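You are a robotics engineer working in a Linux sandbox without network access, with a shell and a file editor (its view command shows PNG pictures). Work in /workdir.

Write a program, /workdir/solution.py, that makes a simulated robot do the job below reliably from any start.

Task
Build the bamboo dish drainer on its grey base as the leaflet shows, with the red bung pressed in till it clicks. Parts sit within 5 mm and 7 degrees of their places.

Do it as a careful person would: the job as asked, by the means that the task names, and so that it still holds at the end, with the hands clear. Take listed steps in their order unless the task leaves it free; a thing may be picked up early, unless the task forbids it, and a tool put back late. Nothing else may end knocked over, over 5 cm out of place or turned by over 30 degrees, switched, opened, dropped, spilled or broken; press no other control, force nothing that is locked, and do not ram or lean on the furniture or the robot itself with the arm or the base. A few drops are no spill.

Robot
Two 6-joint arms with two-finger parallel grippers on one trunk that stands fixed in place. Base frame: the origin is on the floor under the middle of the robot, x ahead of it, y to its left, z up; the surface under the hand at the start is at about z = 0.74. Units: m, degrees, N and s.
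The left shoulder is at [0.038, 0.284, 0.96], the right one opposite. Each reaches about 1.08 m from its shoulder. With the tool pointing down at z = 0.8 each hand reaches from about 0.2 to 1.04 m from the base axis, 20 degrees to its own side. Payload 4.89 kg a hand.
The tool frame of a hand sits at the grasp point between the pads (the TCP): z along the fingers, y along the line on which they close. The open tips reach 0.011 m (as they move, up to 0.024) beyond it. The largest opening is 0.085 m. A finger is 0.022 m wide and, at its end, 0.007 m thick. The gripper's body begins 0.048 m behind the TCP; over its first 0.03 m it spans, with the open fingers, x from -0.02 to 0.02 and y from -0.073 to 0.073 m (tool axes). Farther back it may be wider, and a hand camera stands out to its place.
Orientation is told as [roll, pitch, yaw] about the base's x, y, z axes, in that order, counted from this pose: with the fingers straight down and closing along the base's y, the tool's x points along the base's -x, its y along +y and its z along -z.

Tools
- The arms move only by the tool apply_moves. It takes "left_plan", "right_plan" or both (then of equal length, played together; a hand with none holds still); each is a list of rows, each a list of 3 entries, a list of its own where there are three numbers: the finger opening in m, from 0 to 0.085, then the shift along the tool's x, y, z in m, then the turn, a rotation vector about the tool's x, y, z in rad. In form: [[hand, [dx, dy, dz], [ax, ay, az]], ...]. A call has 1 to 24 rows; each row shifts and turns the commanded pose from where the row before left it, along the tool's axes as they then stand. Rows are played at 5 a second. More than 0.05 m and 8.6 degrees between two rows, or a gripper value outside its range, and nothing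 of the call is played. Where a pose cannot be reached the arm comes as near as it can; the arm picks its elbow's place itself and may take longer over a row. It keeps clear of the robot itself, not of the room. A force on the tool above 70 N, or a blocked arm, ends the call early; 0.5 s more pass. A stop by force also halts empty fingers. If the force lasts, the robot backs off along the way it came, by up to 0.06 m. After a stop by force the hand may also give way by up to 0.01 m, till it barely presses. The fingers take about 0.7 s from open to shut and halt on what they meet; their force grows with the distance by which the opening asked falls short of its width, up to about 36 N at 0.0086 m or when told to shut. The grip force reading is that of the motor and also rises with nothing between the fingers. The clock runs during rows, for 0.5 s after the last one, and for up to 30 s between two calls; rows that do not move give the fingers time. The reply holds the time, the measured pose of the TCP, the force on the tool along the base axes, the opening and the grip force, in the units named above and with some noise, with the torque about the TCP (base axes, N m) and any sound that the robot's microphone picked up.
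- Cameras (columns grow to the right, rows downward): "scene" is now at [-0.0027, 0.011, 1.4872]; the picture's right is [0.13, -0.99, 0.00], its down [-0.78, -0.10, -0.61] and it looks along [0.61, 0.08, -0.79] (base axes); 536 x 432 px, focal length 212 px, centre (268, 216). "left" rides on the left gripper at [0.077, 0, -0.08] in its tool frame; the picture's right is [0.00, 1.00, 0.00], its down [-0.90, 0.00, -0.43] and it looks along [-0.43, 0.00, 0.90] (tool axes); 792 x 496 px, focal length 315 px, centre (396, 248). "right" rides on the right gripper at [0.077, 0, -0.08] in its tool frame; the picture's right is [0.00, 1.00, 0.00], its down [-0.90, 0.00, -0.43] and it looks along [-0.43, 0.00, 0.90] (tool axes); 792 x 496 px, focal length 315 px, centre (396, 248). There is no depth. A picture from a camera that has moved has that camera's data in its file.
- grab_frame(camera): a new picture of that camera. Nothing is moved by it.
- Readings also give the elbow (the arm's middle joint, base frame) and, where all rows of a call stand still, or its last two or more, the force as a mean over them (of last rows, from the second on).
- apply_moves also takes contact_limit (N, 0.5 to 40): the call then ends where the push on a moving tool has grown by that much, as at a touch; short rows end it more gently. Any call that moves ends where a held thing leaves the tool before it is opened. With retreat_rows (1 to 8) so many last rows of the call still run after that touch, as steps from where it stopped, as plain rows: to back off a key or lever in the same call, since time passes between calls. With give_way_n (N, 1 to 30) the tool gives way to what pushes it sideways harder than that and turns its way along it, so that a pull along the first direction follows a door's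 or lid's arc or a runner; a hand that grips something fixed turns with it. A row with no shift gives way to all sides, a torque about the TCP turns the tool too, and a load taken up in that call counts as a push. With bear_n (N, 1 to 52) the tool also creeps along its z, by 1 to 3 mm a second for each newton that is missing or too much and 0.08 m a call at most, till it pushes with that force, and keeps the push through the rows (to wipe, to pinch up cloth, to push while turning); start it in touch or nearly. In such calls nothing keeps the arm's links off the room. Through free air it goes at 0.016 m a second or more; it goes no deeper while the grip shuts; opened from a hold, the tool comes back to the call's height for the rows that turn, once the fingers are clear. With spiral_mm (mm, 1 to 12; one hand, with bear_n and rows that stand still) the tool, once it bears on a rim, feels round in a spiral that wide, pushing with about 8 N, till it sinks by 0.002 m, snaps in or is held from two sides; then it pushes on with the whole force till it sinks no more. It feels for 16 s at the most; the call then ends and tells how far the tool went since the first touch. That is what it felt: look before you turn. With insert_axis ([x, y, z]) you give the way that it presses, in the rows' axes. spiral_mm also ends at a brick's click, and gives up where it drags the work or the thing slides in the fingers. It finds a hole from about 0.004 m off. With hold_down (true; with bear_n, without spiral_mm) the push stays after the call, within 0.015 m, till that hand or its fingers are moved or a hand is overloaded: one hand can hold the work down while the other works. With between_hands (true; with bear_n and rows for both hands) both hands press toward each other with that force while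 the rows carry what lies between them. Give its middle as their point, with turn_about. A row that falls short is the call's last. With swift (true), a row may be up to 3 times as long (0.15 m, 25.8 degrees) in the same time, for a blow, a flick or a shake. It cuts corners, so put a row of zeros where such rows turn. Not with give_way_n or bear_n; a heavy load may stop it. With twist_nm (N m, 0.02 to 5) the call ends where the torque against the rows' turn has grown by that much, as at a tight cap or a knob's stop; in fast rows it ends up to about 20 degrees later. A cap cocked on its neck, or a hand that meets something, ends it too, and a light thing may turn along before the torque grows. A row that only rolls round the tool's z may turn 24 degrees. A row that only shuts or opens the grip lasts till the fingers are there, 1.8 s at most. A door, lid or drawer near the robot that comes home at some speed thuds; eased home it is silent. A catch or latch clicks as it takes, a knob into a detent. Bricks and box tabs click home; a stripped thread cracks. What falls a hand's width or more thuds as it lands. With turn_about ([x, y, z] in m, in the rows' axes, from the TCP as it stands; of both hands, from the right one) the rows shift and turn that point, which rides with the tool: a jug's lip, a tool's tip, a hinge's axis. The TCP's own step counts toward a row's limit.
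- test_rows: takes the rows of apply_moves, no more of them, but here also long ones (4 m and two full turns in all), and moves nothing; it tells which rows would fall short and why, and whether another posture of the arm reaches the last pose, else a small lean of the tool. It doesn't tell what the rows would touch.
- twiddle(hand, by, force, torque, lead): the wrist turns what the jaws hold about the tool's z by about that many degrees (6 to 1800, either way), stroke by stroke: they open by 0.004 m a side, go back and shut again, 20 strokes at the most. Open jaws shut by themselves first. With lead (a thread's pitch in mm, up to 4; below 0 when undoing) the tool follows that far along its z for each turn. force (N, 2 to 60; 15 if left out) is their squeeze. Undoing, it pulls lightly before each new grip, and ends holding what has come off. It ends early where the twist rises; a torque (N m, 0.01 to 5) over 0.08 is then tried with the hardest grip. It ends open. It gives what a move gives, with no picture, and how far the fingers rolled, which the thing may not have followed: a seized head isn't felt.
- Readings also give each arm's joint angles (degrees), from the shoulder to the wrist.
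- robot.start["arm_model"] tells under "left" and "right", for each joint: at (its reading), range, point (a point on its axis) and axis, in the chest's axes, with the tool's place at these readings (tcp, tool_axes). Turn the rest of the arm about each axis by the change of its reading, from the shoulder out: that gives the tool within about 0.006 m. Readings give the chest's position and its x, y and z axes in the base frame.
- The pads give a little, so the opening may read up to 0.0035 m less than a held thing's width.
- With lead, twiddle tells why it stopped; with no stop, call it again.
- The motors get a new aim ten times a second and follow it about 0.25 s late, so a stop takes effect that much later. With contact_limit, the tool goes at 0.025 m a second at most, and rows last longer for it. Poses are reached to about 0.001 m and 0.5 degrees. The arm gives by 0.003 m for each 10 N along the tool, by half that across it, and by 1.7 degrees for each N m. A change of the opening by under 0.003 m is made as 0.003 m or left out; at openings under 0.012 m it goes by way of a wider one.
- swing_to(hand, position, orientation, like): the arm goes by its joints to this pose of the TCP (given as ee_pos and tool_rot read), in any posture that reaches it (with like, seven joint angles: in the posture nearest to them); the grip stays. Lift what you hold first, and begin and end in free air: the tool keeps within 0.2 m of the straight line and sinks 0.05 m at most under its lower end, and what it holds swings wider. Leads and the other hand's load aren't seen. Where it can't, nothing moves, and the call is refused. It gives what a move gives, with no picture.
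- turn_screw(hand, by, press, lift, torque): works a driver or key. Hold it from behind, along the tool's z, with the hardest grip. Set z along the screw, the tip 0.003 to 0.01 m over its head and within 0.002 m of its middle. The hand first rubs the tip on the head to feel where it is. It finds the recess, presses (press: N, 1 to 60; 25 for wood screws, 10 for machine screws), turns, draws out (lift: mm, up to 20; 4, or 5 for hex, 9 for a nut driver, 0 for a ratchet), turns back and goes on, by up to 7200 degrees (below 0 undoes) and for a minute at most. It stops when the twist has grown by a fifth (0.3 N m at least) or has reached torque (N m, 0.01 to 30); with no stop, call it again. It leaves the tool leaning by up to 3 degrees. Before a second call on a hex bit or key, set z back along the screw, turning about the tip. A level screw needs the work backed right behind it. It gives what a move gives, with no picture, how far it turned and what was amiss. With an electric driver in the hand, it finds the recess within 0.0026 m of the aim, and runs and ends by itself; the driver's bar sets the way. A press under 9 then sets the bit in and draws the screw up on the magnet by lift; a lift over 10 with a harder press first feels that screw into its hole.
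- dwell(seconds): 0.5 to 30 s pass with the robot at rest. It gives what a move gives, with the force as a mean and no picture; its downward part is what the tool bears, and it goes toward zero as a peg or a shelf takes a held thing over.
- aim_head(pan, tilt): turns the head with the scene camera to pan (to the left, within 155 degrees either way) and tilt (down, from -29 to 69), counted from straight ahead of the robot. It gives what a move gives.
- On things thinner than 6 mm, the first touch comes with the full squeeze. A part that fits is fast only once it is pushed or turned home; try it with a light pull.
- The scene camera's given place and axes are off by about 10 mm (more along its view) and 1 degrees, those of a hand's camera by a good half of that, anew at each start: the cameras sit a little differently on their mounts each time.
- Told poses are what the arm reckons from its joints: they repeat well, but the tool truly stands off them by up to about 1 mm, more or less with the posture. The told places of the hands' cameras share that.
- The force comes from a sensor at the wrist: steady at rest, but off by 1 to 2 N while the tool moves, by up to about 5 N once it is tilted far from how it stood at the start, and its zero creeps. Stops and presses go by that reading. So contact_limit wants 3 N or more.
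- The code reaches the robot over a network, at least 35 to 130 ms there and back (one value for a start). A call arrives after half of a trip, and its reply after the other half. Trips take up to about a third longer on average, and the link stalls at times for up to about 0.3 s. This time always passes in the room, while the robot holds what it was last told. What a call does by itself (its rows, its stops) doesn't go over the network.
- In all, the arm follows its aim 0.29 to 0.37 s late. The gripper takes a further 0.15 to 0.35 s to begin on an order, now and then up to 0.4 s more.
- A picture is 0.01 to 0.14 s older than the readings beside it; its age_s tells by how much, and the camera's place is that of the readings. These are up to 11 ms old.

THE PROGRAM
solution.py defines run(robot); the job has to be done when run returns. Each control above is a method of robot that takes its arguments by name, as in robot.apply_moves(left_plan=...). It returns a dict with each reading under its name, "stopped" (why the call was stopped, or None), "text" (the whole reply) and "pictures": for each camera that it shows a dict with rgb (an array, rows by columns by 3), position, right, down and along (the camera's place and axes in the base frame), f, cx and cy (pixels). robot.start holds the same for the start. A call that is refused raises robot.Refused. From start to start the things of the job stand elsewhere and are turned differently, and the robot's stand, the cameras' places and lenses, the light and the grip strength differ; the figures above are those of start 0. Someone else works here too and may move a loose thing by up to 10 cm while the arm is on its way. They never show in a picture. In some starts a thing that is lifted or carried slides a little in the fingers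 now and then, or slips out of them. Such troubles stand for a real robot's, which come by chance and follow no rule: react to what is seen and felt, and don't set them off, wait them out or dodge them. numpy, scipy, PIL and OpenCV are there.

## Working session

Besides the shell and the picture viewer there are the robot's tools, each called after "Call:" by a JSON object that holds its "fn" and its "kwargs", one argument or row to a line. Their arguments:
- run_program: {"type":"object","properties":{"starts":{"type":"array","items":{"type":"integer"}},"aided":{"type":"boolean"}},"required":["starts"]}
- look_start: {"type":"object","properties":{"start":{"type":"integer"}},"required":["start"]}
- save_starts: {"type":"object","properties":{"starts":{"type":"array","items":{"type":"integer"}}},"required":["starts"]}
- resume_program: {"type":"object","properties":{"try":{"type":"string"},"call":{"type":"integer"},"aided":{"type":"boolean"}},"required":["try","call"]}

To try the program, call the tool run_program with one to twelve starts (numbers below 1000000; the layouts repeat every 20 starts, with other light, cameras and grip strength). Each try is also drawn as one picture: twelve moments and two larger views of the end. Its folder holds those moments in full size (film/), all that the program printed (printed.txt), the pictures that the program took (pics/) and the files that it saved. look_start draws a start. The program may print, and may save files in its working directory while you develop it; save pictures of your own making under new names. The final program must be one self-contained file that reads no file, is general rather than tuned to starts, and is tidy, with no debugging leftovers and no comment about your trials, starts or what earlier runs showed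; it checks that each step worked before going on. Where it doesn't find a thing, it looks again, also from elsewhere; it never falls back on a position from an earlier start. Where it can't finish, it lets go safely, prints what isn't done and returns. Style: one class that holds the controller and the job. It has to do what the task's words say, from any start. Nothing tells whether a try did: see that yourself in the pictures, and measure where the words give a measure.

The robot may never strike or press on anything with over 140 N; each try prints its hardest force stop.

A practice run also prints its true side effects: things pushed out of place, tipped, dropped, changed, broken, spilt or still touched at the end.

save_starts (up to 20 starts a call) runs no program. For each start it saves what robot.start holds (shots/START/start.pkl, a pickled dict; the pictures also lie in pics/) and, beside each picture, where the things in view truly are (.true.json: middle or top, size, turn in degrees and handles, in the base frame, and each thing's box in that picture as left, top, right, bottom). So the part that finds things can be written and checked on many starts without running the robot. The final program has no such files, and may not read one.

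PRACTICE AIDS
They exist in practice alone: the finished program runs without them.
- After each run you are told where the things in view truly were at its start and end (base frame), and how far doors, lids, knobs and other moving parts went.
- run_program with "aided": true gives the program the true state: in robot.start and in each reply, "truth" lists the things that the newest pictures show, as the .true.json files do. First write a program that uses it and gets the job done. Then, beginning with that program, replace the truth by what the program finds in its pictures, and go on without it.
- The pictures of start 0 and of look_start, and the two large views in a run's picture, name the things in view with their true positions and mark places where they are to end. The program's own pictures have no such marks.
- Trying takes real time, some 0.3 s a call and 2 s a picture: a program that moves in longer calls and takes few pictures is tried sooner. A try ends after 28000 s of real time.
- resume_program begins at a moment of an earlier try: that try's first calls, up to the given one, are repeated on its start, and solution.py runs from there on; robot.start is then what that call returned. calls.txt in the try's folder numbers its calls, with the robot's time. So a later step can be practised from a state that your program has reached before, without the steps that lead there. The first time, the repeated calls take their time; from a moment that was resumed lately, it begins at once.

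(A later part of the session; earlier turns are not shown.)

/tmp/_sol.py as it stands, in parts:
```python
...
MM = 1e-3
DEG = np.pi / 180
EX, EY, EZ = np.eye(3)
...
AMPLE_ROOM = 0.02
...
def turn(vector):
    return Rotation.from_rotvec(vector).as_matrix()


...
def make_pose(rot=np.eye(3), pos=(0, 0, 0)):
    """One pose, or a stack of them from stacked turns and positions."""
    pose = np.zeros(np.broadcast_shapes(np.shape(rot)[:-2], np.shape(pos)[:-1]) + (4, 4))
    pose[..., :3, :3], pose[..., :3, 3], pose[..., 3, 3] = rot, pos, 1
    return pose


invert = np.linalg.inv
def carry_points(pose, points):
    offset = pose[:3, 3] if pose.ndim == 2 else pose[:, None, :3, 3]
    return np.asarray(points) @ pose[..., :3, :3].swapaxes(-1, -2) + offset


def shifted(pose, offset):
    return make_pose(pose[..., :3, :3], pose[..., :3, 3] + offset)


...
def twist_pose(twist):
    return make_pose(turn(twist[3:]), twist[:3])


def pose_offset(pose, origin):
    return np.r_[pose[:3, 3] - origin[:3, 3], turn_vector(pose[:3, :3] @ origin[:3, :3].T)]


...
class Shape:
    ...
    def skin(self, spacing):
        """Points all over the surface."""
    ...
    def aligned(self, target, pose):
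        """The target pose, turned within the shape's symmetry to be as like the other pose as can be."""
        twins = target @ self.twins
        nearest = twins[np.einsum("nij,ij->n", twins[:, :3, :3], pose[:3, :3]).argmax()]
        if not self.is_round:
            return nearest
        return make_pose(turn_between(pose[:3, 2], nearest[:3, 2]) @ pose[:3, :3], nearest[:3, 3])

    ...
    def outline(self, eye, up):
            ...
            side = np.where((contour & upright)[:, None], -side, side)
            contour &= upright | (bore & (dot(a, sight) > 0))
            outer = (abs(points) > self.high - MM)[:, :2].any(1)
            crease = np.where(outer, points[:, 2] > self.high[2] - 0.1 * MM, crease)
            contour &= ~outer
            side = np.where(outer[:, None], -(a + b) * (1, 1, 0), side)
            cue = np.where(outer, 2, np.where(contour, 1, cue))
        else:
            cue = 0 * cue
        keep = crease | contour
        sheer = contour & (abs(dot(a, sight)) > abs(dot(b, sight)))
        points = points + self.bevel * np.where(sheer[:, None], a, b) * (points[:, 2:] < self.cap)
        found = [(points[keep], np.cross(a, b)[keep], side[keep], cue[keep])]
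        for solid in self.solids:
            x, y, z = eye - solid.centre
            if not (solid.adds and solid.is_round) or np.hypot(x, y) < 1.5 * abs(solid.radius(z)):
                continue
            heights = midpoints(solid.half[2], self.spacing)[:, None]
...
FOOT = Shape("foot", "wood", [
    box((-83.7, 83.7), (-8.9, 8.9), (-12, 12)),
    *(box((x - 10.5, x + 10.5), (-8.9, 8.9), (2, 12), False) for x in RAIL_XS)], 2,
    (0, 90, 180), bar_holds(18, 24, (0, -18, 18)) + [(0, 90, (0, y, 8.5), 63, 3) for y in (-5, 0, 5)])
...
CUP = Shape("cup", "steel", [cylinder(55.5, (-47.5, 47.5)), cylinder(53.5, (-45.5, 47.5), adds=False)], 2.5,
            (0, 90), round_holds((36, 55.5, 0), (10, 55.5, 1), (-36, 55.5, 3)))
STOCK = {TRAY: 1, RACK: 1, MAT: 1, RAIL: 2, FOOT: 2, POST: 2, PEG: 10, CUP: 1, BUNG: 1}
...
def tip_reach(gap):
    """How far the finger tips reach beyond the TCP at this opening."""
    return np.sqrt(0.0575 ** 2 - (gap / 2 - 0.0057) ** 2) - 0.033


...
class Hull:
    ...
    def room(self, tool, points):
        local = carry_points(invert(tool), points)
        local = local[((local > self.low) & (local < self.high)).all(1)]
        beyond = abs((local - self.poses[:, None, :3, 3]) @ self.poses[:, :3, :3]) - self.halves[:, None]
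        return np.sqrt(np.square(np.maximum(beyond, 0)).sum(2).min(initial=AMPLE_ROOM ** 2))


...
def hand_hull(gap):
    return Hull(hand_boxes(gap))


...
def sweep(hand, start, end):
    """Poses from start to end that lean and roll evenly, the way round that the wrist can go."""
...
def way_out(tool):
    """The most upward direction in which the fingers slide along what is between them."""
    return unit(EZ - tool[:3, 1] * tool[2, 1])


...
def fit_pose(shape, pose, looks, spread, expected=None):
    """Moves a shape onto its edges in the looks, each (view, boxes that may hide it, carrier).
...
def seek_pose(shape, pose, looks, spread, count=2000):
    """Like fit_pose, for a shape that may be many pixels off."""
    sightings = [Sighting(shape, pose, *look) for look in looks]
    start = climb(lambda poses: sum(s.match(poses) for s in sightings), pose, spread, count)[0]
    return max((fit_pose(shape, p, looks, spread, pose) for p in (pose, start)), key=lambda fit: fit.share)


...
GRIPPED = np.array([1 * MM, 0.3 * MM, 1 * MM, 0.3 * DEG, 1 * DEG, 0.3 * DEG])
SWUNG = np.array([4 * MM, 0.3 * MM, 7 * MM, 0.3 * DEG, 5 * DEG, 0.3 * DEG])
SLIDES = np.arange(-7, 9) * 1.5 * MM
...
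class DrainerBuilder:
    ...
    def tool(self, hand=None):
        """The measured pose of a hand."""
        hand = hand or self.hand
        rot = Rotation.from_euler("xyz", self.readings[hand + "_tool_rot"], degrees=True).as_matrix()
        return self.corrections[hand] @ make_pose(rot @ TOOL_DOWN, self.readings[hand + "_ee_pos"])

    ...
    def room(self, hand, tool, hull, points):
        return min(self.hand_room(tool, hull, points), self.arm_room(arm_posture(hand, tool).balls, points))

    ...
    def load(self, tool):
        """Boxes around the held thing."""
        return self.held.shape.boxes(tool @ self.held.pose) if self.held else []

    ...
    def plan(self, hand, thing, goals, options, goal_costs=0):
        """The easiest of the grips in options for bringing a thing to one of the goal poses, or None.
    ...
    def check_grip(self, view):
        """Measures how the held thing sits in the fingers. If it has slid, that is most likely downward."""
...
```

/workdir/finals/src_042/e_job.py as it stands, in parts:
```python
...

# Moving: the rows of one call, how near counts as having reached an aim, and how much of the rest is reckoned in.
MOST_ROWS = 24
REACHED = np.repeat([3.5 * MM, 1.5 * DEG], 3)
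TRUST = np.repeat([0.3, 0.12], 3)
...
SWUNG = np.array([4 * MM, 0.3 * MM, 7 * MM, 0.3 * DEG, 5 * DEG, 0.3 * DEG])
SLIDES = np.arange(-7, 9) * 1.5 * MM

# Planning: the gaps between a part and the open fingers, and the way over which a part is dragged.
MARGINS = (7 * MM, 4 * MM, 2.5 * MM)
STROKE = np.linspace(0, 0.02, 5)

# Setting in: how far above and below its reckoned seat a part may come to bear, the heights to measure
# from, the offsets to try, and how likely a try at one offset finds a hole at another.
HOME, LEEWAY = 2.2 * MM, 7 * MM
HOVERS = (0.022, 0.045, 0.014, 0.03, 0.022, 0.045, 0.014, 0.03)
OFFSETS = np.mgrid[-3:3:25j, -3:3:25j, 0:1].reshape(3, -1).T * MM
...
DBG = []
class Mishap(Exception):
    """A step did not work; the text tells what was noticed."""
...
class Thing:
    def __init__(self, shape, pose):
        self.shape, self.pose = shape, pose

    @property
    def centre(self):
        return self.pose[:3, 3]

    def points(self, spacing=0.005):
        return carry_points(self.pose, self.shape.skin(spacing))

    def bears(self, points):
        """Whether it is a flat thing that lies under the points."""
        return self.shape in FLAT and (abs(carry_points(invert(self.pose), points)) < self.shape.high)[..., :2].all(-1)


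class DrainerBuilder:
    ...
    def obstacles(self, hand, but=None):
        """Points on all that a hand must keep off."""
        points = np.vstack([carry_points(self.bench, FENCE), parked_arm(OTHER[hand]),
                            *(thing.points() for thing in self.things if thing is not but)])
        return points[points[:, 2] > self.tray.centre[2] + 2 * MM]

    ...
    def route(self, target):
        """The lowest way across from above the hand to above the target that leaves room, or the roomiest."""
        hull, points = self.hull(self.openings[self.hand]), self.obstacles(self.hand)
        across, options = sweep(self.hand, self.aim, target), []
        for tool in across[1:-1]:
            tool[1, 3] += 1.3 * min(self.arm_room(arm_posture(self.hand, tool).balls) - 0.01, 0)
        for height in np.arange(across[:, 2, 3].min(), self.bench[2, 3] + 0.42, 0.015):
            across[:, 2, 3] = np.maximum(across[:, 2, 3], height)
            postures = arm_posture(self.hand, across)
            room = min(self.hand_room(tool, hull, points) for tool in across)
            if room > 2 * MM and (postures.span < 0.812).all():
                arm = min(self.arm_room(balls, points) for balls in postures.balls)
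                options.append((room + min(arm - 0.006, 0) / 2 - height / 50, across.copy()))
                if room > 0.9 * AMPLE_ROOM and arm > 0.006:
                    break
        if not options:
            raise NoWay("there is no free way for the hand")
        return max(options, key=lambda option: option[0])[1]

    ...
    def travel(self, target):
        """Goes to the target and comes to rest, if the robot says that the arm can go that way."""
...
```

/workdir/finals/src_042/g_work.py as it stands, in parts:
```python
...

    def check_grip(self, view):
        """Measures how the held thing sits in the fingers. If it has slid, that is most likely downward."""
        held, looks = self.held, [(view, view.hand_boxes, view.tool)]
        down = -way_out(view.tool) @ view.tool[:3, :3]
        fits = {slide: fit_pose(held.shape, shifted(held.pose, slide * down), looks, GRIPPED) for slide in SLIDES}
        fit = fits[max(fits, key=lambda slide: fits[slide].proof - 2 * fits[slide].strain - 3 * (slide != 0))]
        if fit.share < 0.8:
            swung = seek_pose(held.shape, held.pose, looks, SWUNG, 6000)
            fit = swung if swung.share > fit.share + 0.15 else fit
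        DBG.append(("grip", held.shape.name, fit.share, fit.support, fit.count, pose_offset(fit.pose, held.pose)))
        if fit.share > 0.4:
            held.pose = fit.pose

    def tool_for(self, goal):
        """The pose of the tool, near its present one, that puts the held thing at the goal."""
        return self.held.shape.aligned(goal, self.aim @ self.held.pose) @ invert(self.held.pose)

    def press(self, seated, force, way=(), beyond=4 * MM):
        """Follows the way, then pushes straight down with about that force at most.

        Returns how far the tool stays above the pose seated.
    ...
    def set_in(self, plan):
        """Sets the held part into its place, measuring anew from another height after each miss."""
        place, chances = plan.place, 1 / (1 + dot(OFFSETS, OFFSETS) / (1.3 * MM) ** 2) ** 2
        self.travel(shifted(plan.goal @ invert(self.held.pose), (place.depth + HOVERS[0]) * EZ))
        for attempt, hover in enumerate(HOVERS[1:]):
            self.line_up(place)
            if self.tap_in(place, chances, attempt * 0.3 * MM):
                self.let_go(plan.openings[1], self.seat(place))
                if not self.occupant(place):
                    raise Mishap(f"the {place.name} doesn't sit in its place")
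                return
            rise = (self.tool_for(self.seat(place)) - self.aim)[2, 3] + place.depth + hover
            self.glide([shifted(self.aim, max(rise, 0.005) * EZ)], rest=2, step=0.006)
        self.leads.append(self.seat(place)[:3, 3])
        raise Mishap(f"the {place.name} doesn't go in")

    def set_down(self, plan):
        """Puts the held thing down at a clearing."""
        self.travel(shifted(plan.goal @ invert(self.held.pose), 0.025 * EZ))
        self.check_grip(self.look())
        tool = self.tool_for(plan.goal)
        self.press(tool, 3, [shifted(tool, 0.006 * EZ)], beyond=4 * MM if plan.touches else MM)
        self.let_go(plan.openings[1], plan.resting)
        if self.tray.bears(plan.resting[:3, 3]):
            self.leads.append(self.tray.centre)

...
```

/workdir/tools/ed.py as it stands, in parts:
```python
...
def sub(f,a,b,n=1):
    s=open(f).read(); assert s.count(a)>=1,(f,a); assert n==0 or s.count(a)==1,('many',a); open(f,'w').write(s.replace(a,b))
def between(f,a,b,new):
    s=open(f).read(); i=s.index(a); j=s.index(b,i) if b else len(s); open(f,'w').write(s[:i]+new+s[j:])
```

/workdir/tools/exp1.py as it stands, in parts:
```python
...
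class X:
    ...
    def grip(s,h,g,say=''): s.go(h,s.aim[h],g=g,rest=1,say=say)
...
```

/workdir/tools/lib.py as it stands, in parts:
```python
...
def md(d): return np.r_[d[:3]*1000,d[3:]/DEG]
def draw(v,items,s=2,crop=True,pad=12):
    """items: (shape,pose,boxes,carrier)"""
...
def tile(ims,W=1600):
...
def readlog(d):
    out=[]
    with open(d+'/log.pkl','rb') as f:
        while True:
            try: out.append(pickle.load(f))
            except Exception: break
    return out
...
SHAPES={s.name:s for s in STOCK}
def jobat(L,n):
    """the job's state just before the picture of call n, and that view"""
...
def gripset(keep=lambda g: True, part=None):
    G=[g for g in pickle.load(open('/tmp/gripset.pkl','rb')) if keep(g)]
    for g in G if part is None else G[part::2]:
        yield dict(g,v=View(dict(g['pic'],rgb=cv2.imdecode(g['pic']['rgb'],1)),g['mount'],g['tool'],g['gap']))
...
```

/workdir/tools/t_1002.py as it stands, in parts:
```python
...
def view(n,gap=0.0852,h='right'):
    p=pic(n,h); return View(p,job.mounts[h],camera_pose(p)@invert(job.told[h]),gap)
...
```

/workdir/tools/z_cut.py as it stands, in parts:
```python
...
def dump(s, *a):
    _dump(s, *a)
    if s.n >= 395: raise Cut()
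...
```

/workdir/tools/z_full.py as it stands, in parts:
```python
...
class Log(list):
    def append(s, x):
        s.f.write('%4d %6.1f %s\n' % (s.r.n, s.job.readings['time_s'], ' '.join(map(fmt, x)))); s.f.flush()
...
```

```bash
cd /workdir; cat tools/z_sab.py; cat tools/t_lying.py | head -30; grep -l "cup has left" runs/*/printed.txt; grep -h "cup" runs/*/dbg.txt | grep -i "plan" | awk '{print $4,$5,$6}' | sort | uniq -c; grep -H " cup [0-9]" runs/0[01]*/dbg.txt | grep -v "review\|grip" | tr -d '[]' | awk '{z=$NF; if (z<0.9) print}' | cut -c1-140; cat tools/ed.py
```

```text
_travel = DrainerBuilder.travel
def travel(self, target):
    if not hasattr(self, 'sab'):
        rng = np.random.default_rng(int(abs(sum(self.robot.start['left_ee_pos']) + sum(self.robot.start['right_ee_pos'])) * 1e4) + SALT)
        self.sab = {}
        for group in GROUPS:
            name = group[rng.integers(len(group))]
            self.sab[name, int(rng.integers({'peg': 10, 'post': 2, 'foot': 2, 'rail': 2}.get(name, 1))) + 1] = rng.uniform(-.15, 1)
        self.carried = collections.Counter(); self.last = None
    if self.held and self.held is not self.last:
        self.last = self.held; self.carried[self.held.shape.name] += 1
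        share = self.sab.pop((self.held.shape.name, self.carried[self.held.shape.name]), None)
        if share is not None:
            across = self.route(target)
            if share > 0: self.glide([across[0], *across[1:int(share * len(across)) + 1]])
            DBG.append(('SAB', self.held.shape.name, float(share), (self.tool() @ self.held.pose)[:3, 3] - self.bench[:3, 3]))
            self.robot.apply_moves(**{self.hand + '_plan': [[min(self.gap + .012, .085), [0, 0, 0], [0, 0, 0]]] * 3})
            self.move([], rest=4)
    _travel(self, target)
DrainerBuilder.travel = travel
SALT = 1
GROUPS = (('bung', 'foot', 'rail'), ('peg', 'peg', 'post', 'cup'))
exec(open('/workdir/tools/lib.py').read())
def desc(p):
    t0=p.thing.pose@p.twin@p.grip.tool; t1=p.goal@p.grip.tool
    f=lambda t:'lean %2.0f roll %4.0f'%(angle_between(t[:3,2],-EZ)/DEG,arm_posture(p.hand,t).roll/DEG)
    return '%s %-5s c%.1f gc%.1f open %s | %s | %s'%('set  ' if p.place else 'STAGE',p.hand,p.cost,p.grip.cost,[round(o*1000) for o in p.openings],f(t0),f(t1))
run,n,shape,pname=sys.argv[1],int(sys.argv[2]),SHAPES[sys.argv[3]],sys.argv[4]
L=readlog('runs/'+run); rng=np.random.default_rng(int(sys.argv[5]) if len(sys.argv)>5 else 0)
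while 'snap' not in L[n][2]: n-=1
for k in range(10):
    job,v=jobat(L,n); job.held=None
    pl=next(p for p in PLACES if p.name==pname); o=job.occupant(pl)
    seated=[job.occupant(p) for p in PLACES]
    job.things=[t for t in job.things if t is not o and (t.shape is not shape or t in seated)]
    while True:
        xy=carry_points(job.bench,(rng.uniform(-.2,.12),rng.uniform(-.45,.45),0)); xy[2]=job.level(xy[None])[0]
        t=Thing(shape,make_pose(turn(rng.uniform(0,6.3)*EZ),xy)@shape.on_ground(shape.rests[1+k%(len(shape.rests)-1)]))
        P=t.points(); O=np.vstack([x.points(.003) for x in job.things]); O=O[O[:,2]>xy[2]+2*MM]
        if cKDTree(O).query(P)[0].min()>.003 and np.ptp(job.level(P))<1e-6: break
    job.things.append(t); print('at',(t.centre-job.bench[:3,3])*1000,t.pose[:3,2])
    for _ in range(4):
        t0=time.time()
        try: p=job.plan_filling(pl)
        except Mishap as e: print('    ',e); break
        print('    ',desc(p),'%.1fs'%(time.time()-t0), '' if p.place else ((p.goal[:3,3]-job.tray.centre)*1000,p.resting[:3,2]))
        if p.place: break
        t.pose=p.resting; job.hand=p.hand
runs/013_start10/printed.txt
runs/014_start102/printed.txt
runs/014_start104/printed.txt
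runs/041_start3084/printed.txt
runs/042_start5013/printed.txt
     84 cup right c0.0
      1 cup right c0.1
      1 cup right c0.2
      7 cup right c0.3
      9 cup right c0.4
      1 cup right c1.7
      5 cup right c2.3
A,B,C,D,E,F,G=['/workdir/src/'+x for x in ('a_core.py','b_things.py','c_hand.py','d_sight.py','e_job.py','f_plan.py','g_work.py')]
def sub(f,a,b,n=1):
    s=open(f).read(); assert s.count(a)>=1,(f,a); assert n==0 or s.count(a)==1,('many',a); open(f,'w').write(s.replace(a,b))
def between(f,a,b,new):
    s=open(f).read(); i=s.index(a); j=s.index(b,i) if b else len(s); open(f,'w').write(s[:i]+new+s[j:])
```

```bash
cd /workdir; cat > /tmp/e.py <<'E'
exec(open('/workdir/tools/ed.py').read())
sub(B,'(10, 55.5, 1), (-36, 55.5, 3)))','(10, 55.5, 1), (-36, 55.5, 3)), bevel=0.5)')
sub(A,'''            cue = 0 * cue
''','''            cue = 1 * (contour & bore)
''')
E
python3 /tmp/e.py; cat > tools/t_wide.py <<'E'
exec(open('/workdir/tools/lib.py').read())
SL=[twist_pose(np.array([x*MM,0,z*MM,0,t*DEG,0])) for x in (-16,-8,0,8,16) for z in (0,10,20) for t in (-24,-12,0,12,24)]
def pinched(shape,pose,gap):
    x,y,z=carry_points(pose,shape.skin(.002)).T
    return ((abs(x)<12*MM)&(abs(y)>gap/2-1.5*MM)&(z<tip_reach(gap)+MM)).any() and hand_hull(round(gap+.004,3)).room(np.eye(4),np.c_[x,y,z])>0
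out=[]
for g in gripset(part=int(sys.argv[1])):
    v=g['v']; s=SHAPES[g['shape']]; looks=[(v,v.hand_boxes,v.tool)]; t=time.time()
    down=-way_out(v.tool)@v.tool[:3,:3]
    fits={d: fit_pose(s,shifted(g['pose'],d*down),looks,GRIPPED) for d in SLIDES}
    fit=fits[max(fits,key=lambda d: fits[d].proof-2*fits[d].strain-3*(d!=0))]
    if g['true'] is not None and fit.share>.88 and len(out)%3: out.append(None); continue
    W=[seek_pose(s,m@g['pose'],looks,SWUNG,1500) for m in SL]
    out.append(dict(run=g['run'],n=g['n'],shape=g['shape'],pose=g['pose'],true=g['true'],fit=fit,W=W,P=[pinched(s,w.pose,v.gap) for w in W],t=time.time()-t,ok=pinched(s,fit.pose,v.gap)))
pickle.dump([o for o in out if o],open('/tmp/wide%s.pkl'%sys.argv[1],'wb'))
E
export OMP_NUM_THREADS=1; (timeout 560 python3 tools/t_wide.py 0 & timeout 560 python3 tools/t_wide.py 1; wait); ls -la /tmp/wide*
```

```text
-rw-r--r-- 1 agent agent 2548802 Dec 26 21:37 /tmp/wide0.pkl
-rw-r--r-- 1 agent agent 2631046 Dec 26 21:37 /tmp/wide1.pkl
```

```bash
cd /workdir; cat > /tmp/a.py <<'E'
exec(open('/workdir/tools/lib.py').read())
O=pickle.load(open('/tmp/wide0.pkl','rb'))+pickle.load(open('/tmp/wide1.pkl','rb'))
def far(s,a,b): 
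    p=s.skin(.004); return np.linalg.norm(carry_points(a,p)-carry_points(s.aligned(b,a),p),axis=1).max()
print('time',np.mean([o['t'] for o in O]))
for name in ('bung','foot','rail','peg','post','cup'):
    s=SHAPES[name]; R=[]
    for o in O:
        if o['shape']!=name or o['true'] is None: continue
        F=[w for w,p in zip(o['W'],o['P']) if p and far(s,w.pose,o['true'])>3*MM]
        b=max(F,key=lambda w:w.proof); c=max(F,key=lambda w:w.share)
        R.append((o['fit'].share,b.share,c.share,o['fit'].proof-b.proof,o['fit'].share-b.share,far(s,o['fit'].pose,o['true'])*1000,o['ok']))
        if R[-1][3]<0: print('  ',o['run'],o['n'],name,np.array(R[-1]),o['fit'].count,b.count,md(pose_offset(b.pose,o['true'])))
    R=np.array(R); print(name,len(R),'min',R.min(0),'max',R.max(0))
for o in sorted(O,key=lambda o:(o['run'],o['n'])):
    if o['true'] is None:
        b=max([w for w,p in zip(o['W'],o['P']) if p],key=lambda w:w.proof)
        print(o['run'],o['n'],'local %.2f %.0f'%(o['fit'].share,o['fit'].proof),'wide %.2f %.0f n%d'%(b.share,b.proof,b.count),md(pose_offset(b.pose,o['pose'])),'unpinched best %.2f'%max(w.share for w in o['W']))
E
python3 /tmp/a.py
```

```text
time 2.1091325576343234
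   020s308 36 bung [ 0.92  0.94  0.94 -2.16 -0.02  0.01  1.  ] 69 72 [-1.69 -0.02  3.43 -0.    3.08  0.  ]
   020s315 51 bung [ 0.75  0.77  0.77 -3.14 -0.02  0.01  1.  ] 94 101 [-1.17  0.02  2.77 -0.    3.4  -0.  ]
   025s400 74 bung [  0.5    0.67   0.67 -14.42  -0.17   0.     1.  ] 86 87 [-1.85 -0.04  2.25  0.01 -0.49 -0.  ]
   025s403 45 bung [ 0.86  0.89  0.89 -3.56 -0.03  0.01  1.  ] 69 73 [-1.51 -0.02  2.64  0.01  1.97 -0.  ]
   025s404 37 bung [ 0.76  0.79  0.79 -1.7  -0.03  0.    1.  ] 89 85 [-1.57 -0.05  2.3  -0.01  0.78  0.  ]
   025s416 36 bung [ 0.81  0.84  0.84 -2.67 -0.02  0.01  1.  ] 69 73 [-1.57 -0.09  3.23 -0.03  2.43  0.  ]
   028s400 101 bung [ 0.61  0.63  0.63 -2.84 -0.02  0.01  1.  ] 140 140 [-2.11  0.02  2.47 -0.    0.36 -0.03]
   031s500 50 bung [ 0.76  0.78  0.78 -1.92 -0.02  0.    1.  ] 72 75 [-2.36 -0.07  2.47  0.   -2.8  -0.02]
   031s508 50 bung [ 0.75  0.82  0.82 -6.03 -0.08  0.01  1.  ] 77 78 [-1.22 -0.11  2.38 -0.03  2.52 -0.  ]
   031s515 50 bung [  0.68   0.8    0.8  -10.59  -0.11   0.01   1.  ] 87 90 [-1.56 -0.08  3.   -0.01  2.86 -0.  ]
   031s518 50 bung [ 0.86  0.89  0.89 -3.04 -0.03  0.01  1.  ] 71 73 [-1.23 -0.03  2.19 -0.    1.92 -0.  ]
   040s1002 50 bung [ 0.86  0.87  0.88 -1.81 -0.01  0.01  1.  ] 80 85 [-1.12 -0.03  2.55 -0.01  2.98 -0.  ]
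   040s3000 50 bung [ 0.69  0.7   0.7  -0.8  -0.01  0.01  1.  ] 74 74 [-1.71  0.25  2.44 -0.02  2.15  0.04]
   040s3080 50 bung [ 0.74  0.8   0.8  -4.45 -0.05  0.01  1.  ] 72 75 [-2.66 -0.08  2.44  0.   -4.51 -0.03]
   040s3080 108 bung [ 0.69  0.78  0.78 -6.6  -0.09  0.    0.  ] 66 69 [-1.55 -0.03  2.77  0.01  2.45  0.  ]
   040s3112 71 bung [  0.44   0.58   0.58 -22.41  -0.14   2.58   1.  ] 156 141 [ 1.33 -0.   -3.55  0.   10.95 -0.02]
   041s3008 50 bung [ 0.81  0.86  0.86 -3.94 -0.05  0.    1.  ] 67 70 [-1.15  0.02  2.33  0.02  2.48  0.  ]
   041s3047 72 bung [  0.61   0.85   0.85 -29.1   -0.24   0.     1.  ] 120 123 [-0.02 -0.01 -0.79  0.01 -8.01  0.04]
   041s3074 50 bung [ 0.71  0.79  0.79 -6.45 -0.09  0.01  1.  ] 71 73 [-1.59 -0.01  2.5   0.01  2.69 -0.  ]
   041s3099 50 bung [ 0.77  0.83  0.83 -4.65 -0.06  0.    1.  ] 68 70 [-1.31  0.1   2.33  0.01  2.96 -0.  ]
   020s309 36 bung [ 0.7   0.82  0.82 -8.42 -0.12  0.01  1.  ] 66 69 [-1.27 -0.    2.46  0.01  2.51 -0.  ]
   021s312 70 bung [ 0.75  0.76  0.76 -0.4  -0.01  0.01  1.  ] 71 71 [-1.73 -0.1   2.54 -0.04  0.08 -0.  ]
   025s401 55 bung [  0.49   0.69   0.69 -24.91  -0.2    2.77   1.  ] 124 126 [-1.75  0.08  2.87 -0.    6.32  0.05]
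   025s402 36 bung [ 0.83  0.84  0.84 -0.66 -0.    0.01  1.  ] 69 71 [-1.38  0.12  2.29  0.04  2.24  0.  ]
   025s405 36 bung [ 0.93  0.93  0.93 -1.01 -0.    0.01  1.  ] 63 66 [-1.18 -0.01  2.69  0.    2.33 -0.  ]
   025s406 36 bung [ 0.76  0.84  0.84 -7.62 -0.09  0.    1.  ] 63 72 [-0.61  0.01  2.34  0.01  4.42 -0.  ]
   025s407 36 bung [ 0.75  0.79  0.79 -5.38 -0.04  0.01  1.  ] 141 143 [-1.69 -0.08  2.37 -0.    0.74 -0.01]
   025s407 70 bung [ 0.76  0.85  0.85 -7.43 -0.09  0.01  1.  ] 82 83 [-1.5  -0.07  2.64 -0.01  0.92  0.  ]
   025s417 36 bung [ 0.79  0.8   0.8  -0.87 -0.01  0.01  1.  ] 73 75 [-1.01  0.04  2.18  0.01  2.92 -0.  ]
   028s404 51 bung [ 0.67  0.75  0.75 -6.81 -0.07  0.01  1.  ] 87 89 [-1.95 -0.08  3.07 -0.01  0.24  0.  ]
   029s404 52 bung [ 0.7   0.79  0.79 -8.18 -0.09  0.01  1.  ] 91 91 [-1.4   0.04  2.25 -0.02  1.31 -0.  ]
   030s404 52 bung [ 0.84  0.86  0.86 -1.14 -0.02  0.01  1.  ] 89 87 [-1.36  0.01  2.28 -0.01  1.13  0.01]
   040s3080 83 bung [ 0.68  0.71  0.71 -3.48 -0.03  0.    1.  ] 148 143 [-1.22 -0.06  2.89 -0.01 -1.59 -0.01]
   041s3006 50 bung [ 0.88  0.93  0.93 -6.52 -0.05  0.01  1.  ] 65 74 [-0.71 -0.04  2.25 -0.02  3.21 -0.  ]
   043s5011 50 bung [ 0.77  0.81  0.81 -2.82 -0.04  0.    1.  ] 68 69 [-0.92  0.02  2.05  0.01  3.33 -0.  ]
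bung 79 min [  0.44   0.33   0.33 -29.1   -0.24   0.     0.  ] max [ 0.93  0.94  0.94 49.67  0.47  2.77  1.  ]
foot 25 min [0.85 0.57 0.57 0.63 0.   0.01 1.  ] max [  0.99   0.86   0.86 103.8    0.34   0.02   1.  ]
   025s407 107 rail [ 0.96  0.99  0.99 -1.2  -0.03  0.01  1.  ] 285 268 [-32.25  -0.03  -0.01  -0.01  -0.1    0.  ]
   040s3080 150 rail [ 0.95  0.94  0.95 -0.06  0.    0.01  1.  ] 277 278 [-32.11  -0.05   0.08  -0.01  -0.02  -0.  ]
   041s3017 147 rail [ 0.95  0.98  0.98 -2.69 -0.03  0.01  1.  ] 305 287 [-32.1    0.04  -0.16  -0.    -0.05   0.01]
rail 12 min [ 0.95  0.94  0.95 -2.69 -0.03  0.01  1.  ] max [1.   1.   1.   6.51 0.03 0.02 1.  ]
   020s308 157 peg [ 0.81  0.82  0.95 -0.54 -0.01  0.01  1.  ] 65 65 [-2.17 -0.01  3.13  0.01  1.17  0.01]
   020s309 230 peg [ 0.78  0.84  0.84 -3.13 -0.06  0.01  1.  ] 67 63 [-23.22   0.19 -19.9   -0.11 -37.3   -0.05]
   020s319 139 peg [ 1.    1.    1.   -0.8   0.    0.01  1.  ] 83 85 [ 1.57 -0.01  0.5   0.05 -4.08 -0.07]
   025s400 180 peg [ 0.8   0.82  0.82 -1.93 -0.02  0.    1.  ] 67 69 [ 1.97 -0.01 -2.73 -0.02 -1.21  0.  ]
   025s402 207 peg [ 0.77  0.79  0.79 -3.29 -0.03  0.01  1.  ] 72 79 [-1.97  0.08 11.64  0.04 -3.33  0.01]
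   025s403 144 peg [ 0.83  0.84  0.84 -1.81 -0.01  0.01  1.  ] 68 72 [-0.01  0.    6.52 -0.01  9.06  0.  ]
   025s404 121 peg [ 0.85  0.85  0.85 -0.52 -0.    0.01  1.  ] 67 69 [ 2.18  0.05 -3.2  -0.03 -1.13 -0.  ]
   025s405 184 peg [ 0.78  0.81  0.81 -1.56 -0.03  0.01  1.  ] 68 65 [-2.1   0.05 -2.91  0.04  3.82 -0.  ]
   025s406 107 peg [ 0.83  0.85  0.85 -1.96 -0.03  0.01  1.  ] 75 75 [ 2.07  0.01 -2.87 -0.02 -1.32  0.  ]
   025s407 220 peg [ 0.82  0.82  0.83 -1.39  0.    0.01  1.  ] 69 77 [-3.09 -0.18 11.05 -0.08  8.91  0.01]
   031s509 159 peg [ 0.87  0.81  0.87 -0.08  0.06  0.01  1.  ] 71 92 [-0.69 -0.04 20.13  0.32 -8.56  0.02]
   031s513 151 peg [ 0.83  0.85  0.85 -2.21 -0.02  0.01  1.  ] 77 79 [-0.51  0.01  1.8  -0.01  2.31 -0.01]
   031s514 174 peg [ 0.85  0.85  0.85 -0.01 -0.    0.    1.  ] 69 69 [-1.88 -0.04  2.49  0.03  0.93 -0.  ]
   031s519 276 peg [ 0.73  0.77  0.77 -3.96 -0.04  0.01  1.  ] 69 78 [ 0.15 -0.02 13.05 -0.    6.02  0.01]
   040s1002 212 peg [ 0.8   0.82  0.91 -1.59 -0.02  0.01  1.  ] 69 69 [ 3.5   0.   -5.11 -0.01 -1.8   0.  ]
   040s3000 213 peg [ 0.87  0.87  0.95 -0.42 -0.    0.01  1.  ] 67 68 [-1.75  0.03  2.72  0.05  1.04 -0.  ]
   040s3031 177 peg [ 0.82  0.8   0.82 -3.36  0.02  0.01  1.  ] 70 93 [-1.89 -0.11 24.45  0.07 -9.    0.  ]
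   040s3043 202 peg [ 0.84  0.84  0.84 -0.57 -0.    0.01  1.  ] 68 69 [-2.05 -0.09  2.64  0.02  0.88 -0.02]
   040s3048 242 peg [ 0.82  0.82  0.82 -0.35 -0.    0.01  1.  ] 69 70 [-1.85 -0.09  2.59 -0.02  1.    0.01]
   040s3080 203 peg [ 0.83  0.88  0.88 -2.9  -0.05  0.    1.  ] 78 75 [-0.67 -0.01 -3.19  0.06 -6.63 -0.01]
   040s3089 123 peg [ 0.84  0.85  0.85 -1.45 -0.01  0.    1.  ] 71 73 [-3.09 -0.27  4.73 -0.08  1.86  0.  ]
   040s3112 154 peg [ 0.94  0.94  0.99 -4.5  -0.01  0.01  1.  ] 77 89 [ 3.23  0.02  7.66 -0.09 -7.3   0.02]
   041s3002 202 peg [ 0.87  0.87  0.87 -0.03 -0.    0.01  1.  ] 68 67 [-1.61  0.    2.26  0.03  1.08 -0.01]
   041s3008 135 peg [ 0.85  0.89  0.89 -6.68 -0.05  0.01  1.  ] 69 80 [-41.92   0.1    3.07  -0.   -38.3   -0.03]
   043s5011 270 peg [ 0.81  0.83  0.83 -2.5  -0.02  0.01  1.  ] 71 76 [-1.04  0.07  8.22  0.07 10.95 -0.01]
   020s318 267 peg [ 0.83  0.84  0.84 -0.53 -0.01  0.01  1.  ] 72 72 [ 1.52  0.14 -2.1   0.01 -0.9   0.  ]
   025s401 235 peg [ 0.79  0.76  0.79 -0.19  0.03  0.01  1.  ] 71 87 [-0.15 -0.05 21.1   0.17  1.4  -0.  ]
   025s403 133 peg [ 0.79  0.81  0.81 -1.6  -0.02  0.01  1.  ] 69 70 [-2.16 -0.06  3.15  0.01  1.25  0.  ]
   025s403 168 peg [ 0.76  0.79  0.79 -3.1  -0.03  0.01  1.  ] 70 76 [-2.7  -0.02 10.46 -0.04 11.04  0.  ]
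   025s404 110 peg [ 0.83  0.84  0.84 -3.79 -0.01  0.    1.  ] 67 81 [-42.2   -0.31   7.43   0.21 -35.25   0.1 ]
   025s405 118 peg [ 0.88  0.88  0.88 -1.09 -0.    0.01  1.  ] 75 78 [-0.02  0.03  5.22  0.04 10.99 -0.  ]
   025s405 162 peg [ 0.81  0.81  0.81 -0.34 -0.    0.01  1.  ] 69 69 [-1.47  0.02  2.25  0.03  0.82  0.01]
   025s406 96 peg [ 0.67  0.73  0.73 -4.12 -0.06  0.    1.  ] 75 73 [-3.59 -0.12  4.64  0.09  1.66 -0.03]
   025s406 182 peg [ 0.79  0.81  0.81 -0.63 -0.02  0.01  1.  ] 68 65 [ 1.75  0.   -2.59 -0.06 -0.97  0.  ]
   025s407 208 peg [ 0.8   0.81  0.81 -0.36 -0.    0.01  1.  ] 68 69 [-1.87 -0.15  2.98  0.01  0.9  -0.  ]
   031s514 120 peg [ 0.85  0.86  0.86 -0.94 -0.01  0.01  1.  ] 69 69 [ 1.86  0.02 -2.54 -0.   -1.05  0.02]
   031s515 148 peg [ 0.75  0.78  0.78 -2.26 -0.03  0.01  1.  ] 69 69 [ 2.69  0.06 -4.63 -0.03 -2.73  0.  ]
   040s3000 239 peg [ 0.8   0.82  0.83 -1.11 -0.02  0.01  1.  ] 68 68 [-1.94  0.03  3.05  0.05  1.02 -0.  ]
   040s3001 276 peg [ 0.8   0.82  0.82 -1.8  -0.02  0.01  1.  ] 67 69 [ 3.74  0.13 -5.26 -0.05 -2.15  0.  ]
   040s3031 164 peg [ 0.82  0.85  0.85 -1.44 -0.02  0.01  1.  ] 70 69 [ 2.04 -0.02 -2.8  -0.03 -1.24 -0.  ]
   040s3043 245 peg [ 0.84  0.84  0.84 -0.01 -0.    0.01  1.  ] 70 70 [-1.92 -0.09  2.67 -0.    1.09  0.01]
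   040s3048 190 peg [ 0.86  0.95  0.95 -1.32 -0.09  0.    1.  ] 68 55 [-19.9    0.2  -15.7    0.01 -35.91   0.02]
   040s3065 224 peg [ 0.99  0.98  0.98 -1.06  0.01  0.    1.  ] 72 77 [ 2.23  0.07  3.03  0.11 -4.33  0.  ]
   041s3006 187 peg [ 0.84  0.84  0.85 -0.8  -0.    0.01  1.  ] 67 70 [-4.56  0.03 13.68 -0.07 10.35  0.02]
   041s3008 176 peg [ 0.79  0.82  0.95 -2.26 -0.03  0.01  1.  ] 67 67 [-1.52 -0.02  2.11  0.03  0.75 -0.  ]
   041s3074 189 peg [ 0.74  0.77  0.77 -2.3  -0.03  0.01  1.  ] 69 71 [-1.97  0.05  8.5  -0.07 10.55 -0.  ]
   041s3106 160 peg [ 0.86  0.88  0.9  -2.01 -0.02  0.01  1.  ] 76 79 [-1.58  0.01  7.34 -0.11 15.01  0.04]
   043s5011 257 peg [ 0.82  0.84  0.84 -1.96 -0.02  0.01  1.  ] 70 72 [-3.34  0.07  4.36  0.04  1.65 -0.  ]
peg 54 min [ 0.67  0.73  0.73 -6.68 -0.09  0.    1.  ] max [1.   1.   1.   0.57 0.06 0.01 1.  ]
   020s317 362 post [ 0.89  0.9   0.9  -0.25 -0.01  0.01  1.  ] 122 120 [-2.55 -0.12  0.94  0.09 -1.96  0.  ]
   025s404 210 post [ 0.87  0.88  0.88 -1.84 -0.02  0.01  1.  ] 120 120 [-2.99 -0.03  6.06  0.    0.65 -0.01]
   031s500 279 post [ 0.89  0.89  0.89 -0.28 -0.    0.01  1.  ] 120 120 [ 0.21 -0.01 -3.84  0.06 -2.19  0.  ]
   031s515 253 post [ 0.89  0.91  0.91 -2.5  -0.02  0.01  1.  ] 120 120 [-2.16 -0.01  4.45  0.    0.76  0.  ]
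   031s517 299 post [ 0.88  0.91  0.91 -3.22 -0.03  0.01  1.  ] 120 120 [ 0.06 -0.05 -3.48  0.09 -2.05  0.01]
   040s3063 254 post [ 0.9   0.91  0.91 -1.13 -0.01  0.01  1.  ] 120 120 [-1.46 -0.01  3.09  0.04  0.39  0.01]
   043s5013 318 post [ 0.87  0.87  0.87 -0.46 -0.    0.01  1.  ] 120 120 [-0.7  -0.09 -4.87  0.17 -3.65  0.01]
   020s308 249 post [ 0.87  0.89  0.89 -2.37 -0.02  0.01  1.  ] 120 120 [-2.94  0.04  2.41  0.   -1.48 -0.01]
   020s317 351 post [ 0.88  0.89  0.89 -1.75 -0.01  0.01  1.  ] 122 122 [-1.31 -0.06 -1.76  0.13 -3.   -0.01]
   025s402 218 post [ 0.85  0.87  0.87 -2.04 -0.02  0.01  1.  ] 122 120 [ 1.77 -0.12 -3.32 -0.05 -0.51 -0.03]
   031s508 264 post [ 0.83  0.86  0.86 -3.   -0.02  0.01  1.  ] 120 120 [-1.67 -0.05  3.24 -0.04  0.45 -0.03]
   031s509 265 post [ 0.9   0.91  0.91 -1.48 -0.01  0.01  1.  ] 120 120 [-1.09 -0.04  2.72 -0.03  0.64 -0.02]
   031s510 268 post [ 0.85  0.86  0.86 -2.22 -0.02  0.01  1.  ] 120 120 [-1.94 -0.05 -2.25  0.08 -3.47  0.04]
   040s3089 260 post [ 0.92  0.93  0.93 -1.19 -0.01  0.01  1.  ] 120 120 [-1.56 -0.12  3.35 -0.04  0.48 -0.  ]
   041s3002 270 post [ 0.84  0.86  0.86 -2.5  -0.02  0.01  1.  ] 120 120 [-1.16 -0.   -0.81  0.03 -1.72  0.  ]
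   041s3099 257 post [ 0.87  0.88  0.88 -0.65 -0.01  0.01  1.  ] 120 120 [-2.34  0.08  4.23  0.04  0.41  0.  ]
post 24 min [ 0.83  0.83  0.83 -3.22 -0.03  0.01  1.  ] max [0.99 0.98 0.98 1.32 0.01 0.01 1.  ]
cup 38 min [ 0.79  0.52  0.54 17.3   0.11  0.48  1.  ] max [ 0.94  0.76  0.78 57.1   0.41  1.26  1.  ]
042_start5011 134 local 0.27 -60 wide 0.68 16 n205 [-18.66  -0.42  12.5    0.36  14.66   1.47] unpinched best 0.68
042_start5011 136 local 0.22 -71 wide 0.61 3 n204 [-18.32  -0.25  13.61   0.33  16.43   0.88] unpinched best 0.61
042_start5011 140 local 0.25 -63 wide 0.72 23 n203 [-18.28  -0.18  13.52   0.34  16.6    0.81] unpinched best 0.72
042_start5011 143 local 0.19 -75 wide 0.69 17 n203 [-18.27  -0.18  13.72   0.21  16.49   0.8 ] unpinched best 0.69
042_start5011 146 local 0.23 -67 wide 0.68 16 n203 [-18.19  -0.23  13.51   0.39  16.53   0.74] unpinched best 0.68
042_start5011 150 local 0.19 -65 wide 0.69 18 n204 [-18.04  -0.16  13.4    0.4   16.56   0.69] unpinched best 0.69
042_start5013 378 local 0.45 -21 wide 0.69 14 n160 [14.17  0.   20.01  0.16  3.1   0.01] unpinched best 0.69
042_start5013 381 local 0.48 -17 wide 0.73 21 n165 [19.14 -0.64 17.33  0.44  7.7  -0.06] unpinched best 0.73
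042_start5013 384 local 0.48 -18 wide 0.67 12 n165 [19.4  -0.71 17.15  0.53  7.96 -0.01] unpinched best 0.70
042_start5013 388 local 0.49 -16 wide 0.71 18 n165 [19.77 -0.7  17.01  0.55  8.45 -0.02] unpinched best 0.71
042_start5013 391 local 0.44 -24 wide 0.69 15 n162 [16.05 -0.15 19.33  0.22  5.28 -0.02] unpinched best 0.69
042_start5013 394 local 0.47 -19 wide 0.67 12 n165 [20.25 -0.62 16.89  0.46  8.97 -0.02] unpinched best 0.67
042_start5013 397 local 0.48 -19 wide 0.68 14 n165 [18.45 -0.78 17.72  0.56  7.29 -0.01] unpinched best 0.68
042_start5013 401 local 0.50 -15 wide 0.71 18 n165 [19.14 -0.9  17.44  0.73  7.94 -0.02] unpinched best 0.71
042_start5013 404 local 0.47 -21 wide 0.71 19 n165 [18.39 -0.79 17.74  0.66  7.21  0.07] unpinched best 0.71
042_start5013 407 local 0.52 -13 wide 0.73 22 n165 [19.84 -0.55 16.99  0.41  8.52 -0.02] unpinched best 0.73
042_start5013 416 local 0.42 -28 wide 0.94 56 n165 [19.69  0.04  6.02 -0.36  5.95 -0.04] unpinched best 0.94
042_start5013 419 local 0.49 -18 wide 0.96 60 n165 [19.73  0.1   5.8  -0.33  5.88  0.  ] unpinched best 0.96
042_start5013 431 local 0.50 -15 wide 0.99 64 n163 [16.16 -0.23  9.17  0.16 -0.35  0.02] unpinched best 0.99
042_start5013 446 local 0.52 -13 wide 0.98 62 n163 [16.58  0.    7.39 -0.2   0.14 -0.02] unpinched best 0.98
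```

```bash
cd /workdir; cat > /tmp/e.py <<'E'
exec(open('/workdir/tools/ed.py').read())
between(G,'    def check_grip(self, view):','    def tool_for(','''    def check_grip(self, view):
        """Measures how the held thing sits in the fingers.

        If it has slid, that is most likely a little way downward. Where it has slid far, the plan no longer holds.
        """
        held, looks = self.held, [(view, view.hand_boxes, view.tool)]
        down = -way_out(view.tool) @ view.tool[:3, :3]
        fits = {slide: fit_pose(held.shape, shifted(held.pose, slide * down), looks, GRIPPED) for slide in SLIDES}
        fit = fits[max(fits, key=lambda slide: fits[slide].proof - 2 * fits[slide].strain - 3 * (slide != 0))]
        if fit.share < 0.8:
            starts = [held.pose, *(SLIPS @ invert(held.grip.tool) if fit.share < 0.6 else [])]
            swung = max((seek_pose(held.shape, start, looks, SWUNG, 6000) for start in starts), key=lambda f: f.proof)
            fit = swung if swung.share > fit.share + 0.15 else fit
        DBG.append(("grip", held.shape.name, fit.share, fit.support, fit.count, pose_offset(fit.pose, held.pose)))
        if fit.share > 0.55:
            before, held.pose = held.points(), fit.pose
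            if abs(held.points() - before).max() > 0.012:
                raise Mishap(f"the {held.shape.name} has slid in the fingers")

''')
sub(E,'''SLIDES = np.arange(-7, 9) * 1.5 * MM
''','''SLIDES = np.arange(-7, 9) * 1.5 * MM
SLIPS = np.array([make_pose(turn(tilt * DEG * EY), (x * MM, 0, z * MM))
                  for x, z, tilt in itertools.product(range(-16, 17, 8), (0, 10, 20), range(-24, 25, 12))])
''')
sub(E,'''        """The lowest way across from above the hand to above the target that leaves room, or the roomiest."""
        hull, points = self.hull(self.openings[self.hand]), self.obstacles(self.hand)
        across, options = sweep(self.hand, self.aim, target), []
''','''        """The lowest way across from above the hand to above the target that leaves room, or the roomiest.

        Where it can, it leaves height to spare for what is held to sag.
        """
        hull, points = self.hull(self.openings[self.hand]), self.obstacles(self.hand)
        across, options, spare = sweep(self.hand, self.aim, target), [], 0
''')
sub(E,'''self.bench[2, 3] + 0.42, 0.015):''','''self.bench[2, 3] + 0.42, RUNG):''')
sub(E,'''                options.append((room + min(arm - 0.006, 0) / 2 - height / 50, across.copy()))
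                if room > 0.9 * AMPLE_ROOM and arm > 0.006:
                    break
''','''                options.append((room + min(arm - 0.006, 0) / 2 - height / 50 + spare / 10, across.copy()))
                spare += RUNG * (room > 0.9 * AMPLE_ROOM and arm > 0.006)
                if spare > self.sag:
                    break
''')
sub(E,'''    @property
    def clicked(self):''','''    @property
    def sag(self):
        """How much lower the held thing may come to hang if it slides or swings in the fingers."""
        return 0 if not self.held else RUNG if self.held.shape.is_round else 2 * RUNG

    @property
    def clicked(self):''')
sub(E,'''# Moving: the rows of one call, how near counts as having reached an aim, and how much of the rest is reckoned in.
MOST_ROWS = 24
''','''# Moving: the rows of one call, the step between the heights of the ways across, how near counts as
# having reached an aim, and how much of the rest is reckoned in.
MOST_ROWS, RUNG = 24, 0.015
''')
sub(E,'''HOVERS = (0.022, 0.045, 0.014, 0.03, 0.022, 0.045, 0.014, 0.03)''','''HOVERS = (0.045, 0.014, 0.03, 0.022, 0.045, 0.014, 0.03)''')
sub(E,'''the heights to measure
# from, the offsets''','''the heights to measure
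# from after a miss, the offsets''')
sub(G,'''        self.travel(shifted(plan.goal @ invert(self.held.pose), (place.depth + HOVERS[0]) * EZ))
        for attempt, hover in enumerate(HOVERS[1:]):''','''        self.carry_over(plan.goal, place.depth)
        for attempt, hover in enumerate(HOVERS):''')
sub(G,'''        self.travel(shifted(plan.goal @ invert(self.held.pose), 0.025 * EZ))
''','''        self.carry_over(plan.goal)
''')
sub(G,'''    def tool_for(self, goal):''','''    def carry_over(self, goal, rim=0):
        """Brings the held thing over the goal, clear of a rim of that height even if it sags."""
        self.travel(shifted(goal @ invert(self.held.pose), (rim + self.sag + 0.01) * EZ))

    def tool_for(self, goal):''')
E
python3 /tmp/e.py; grep -n -B2 -A3 "^HOME" src/e_job.py; cat > /tmp/a.py <<'E'
exec(open('/workdir/tools/lib.py').read())
L=readlog('runs/043_start5011'); ims=[]
for n in (107,122):
    job,v=jobat(L,n)
    ft=[t for t in job.things if t.shape is FOOT]
    ims.append(draw(v,[(FOOT,t.pose,job.looks([v],t)[0][1],np.eye(4)) for t in ft],1,crop=False))
cv2.imwrite('/workdir/v/a.png',tile(ims,1600))
E
python3 /tmp/a.py
```

```text
27-# Setting in: how far above and below its reckoned seat a part may come to bear, the heights to measure
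28-# from after a miss, the offsets to try, and how likely a try at one offset finds a hole at another.
29:HOME, LEEWAY = 2.2 * MM, 7 * MM
30-HOVERS = (0.045, 0.014, 0.03, 0.022, 0.045, 0.014, 0.03)
31-OFFSETS = np.mgrid[-3:3:25j, -3:3:25j, 0:1].reshape(3, -1).T * MM
32-CATCH = np.exp(-np.square(OFFSETS - OFFSETS[:, None]).sum(2) / (0.9 * MM) ** 2)
```

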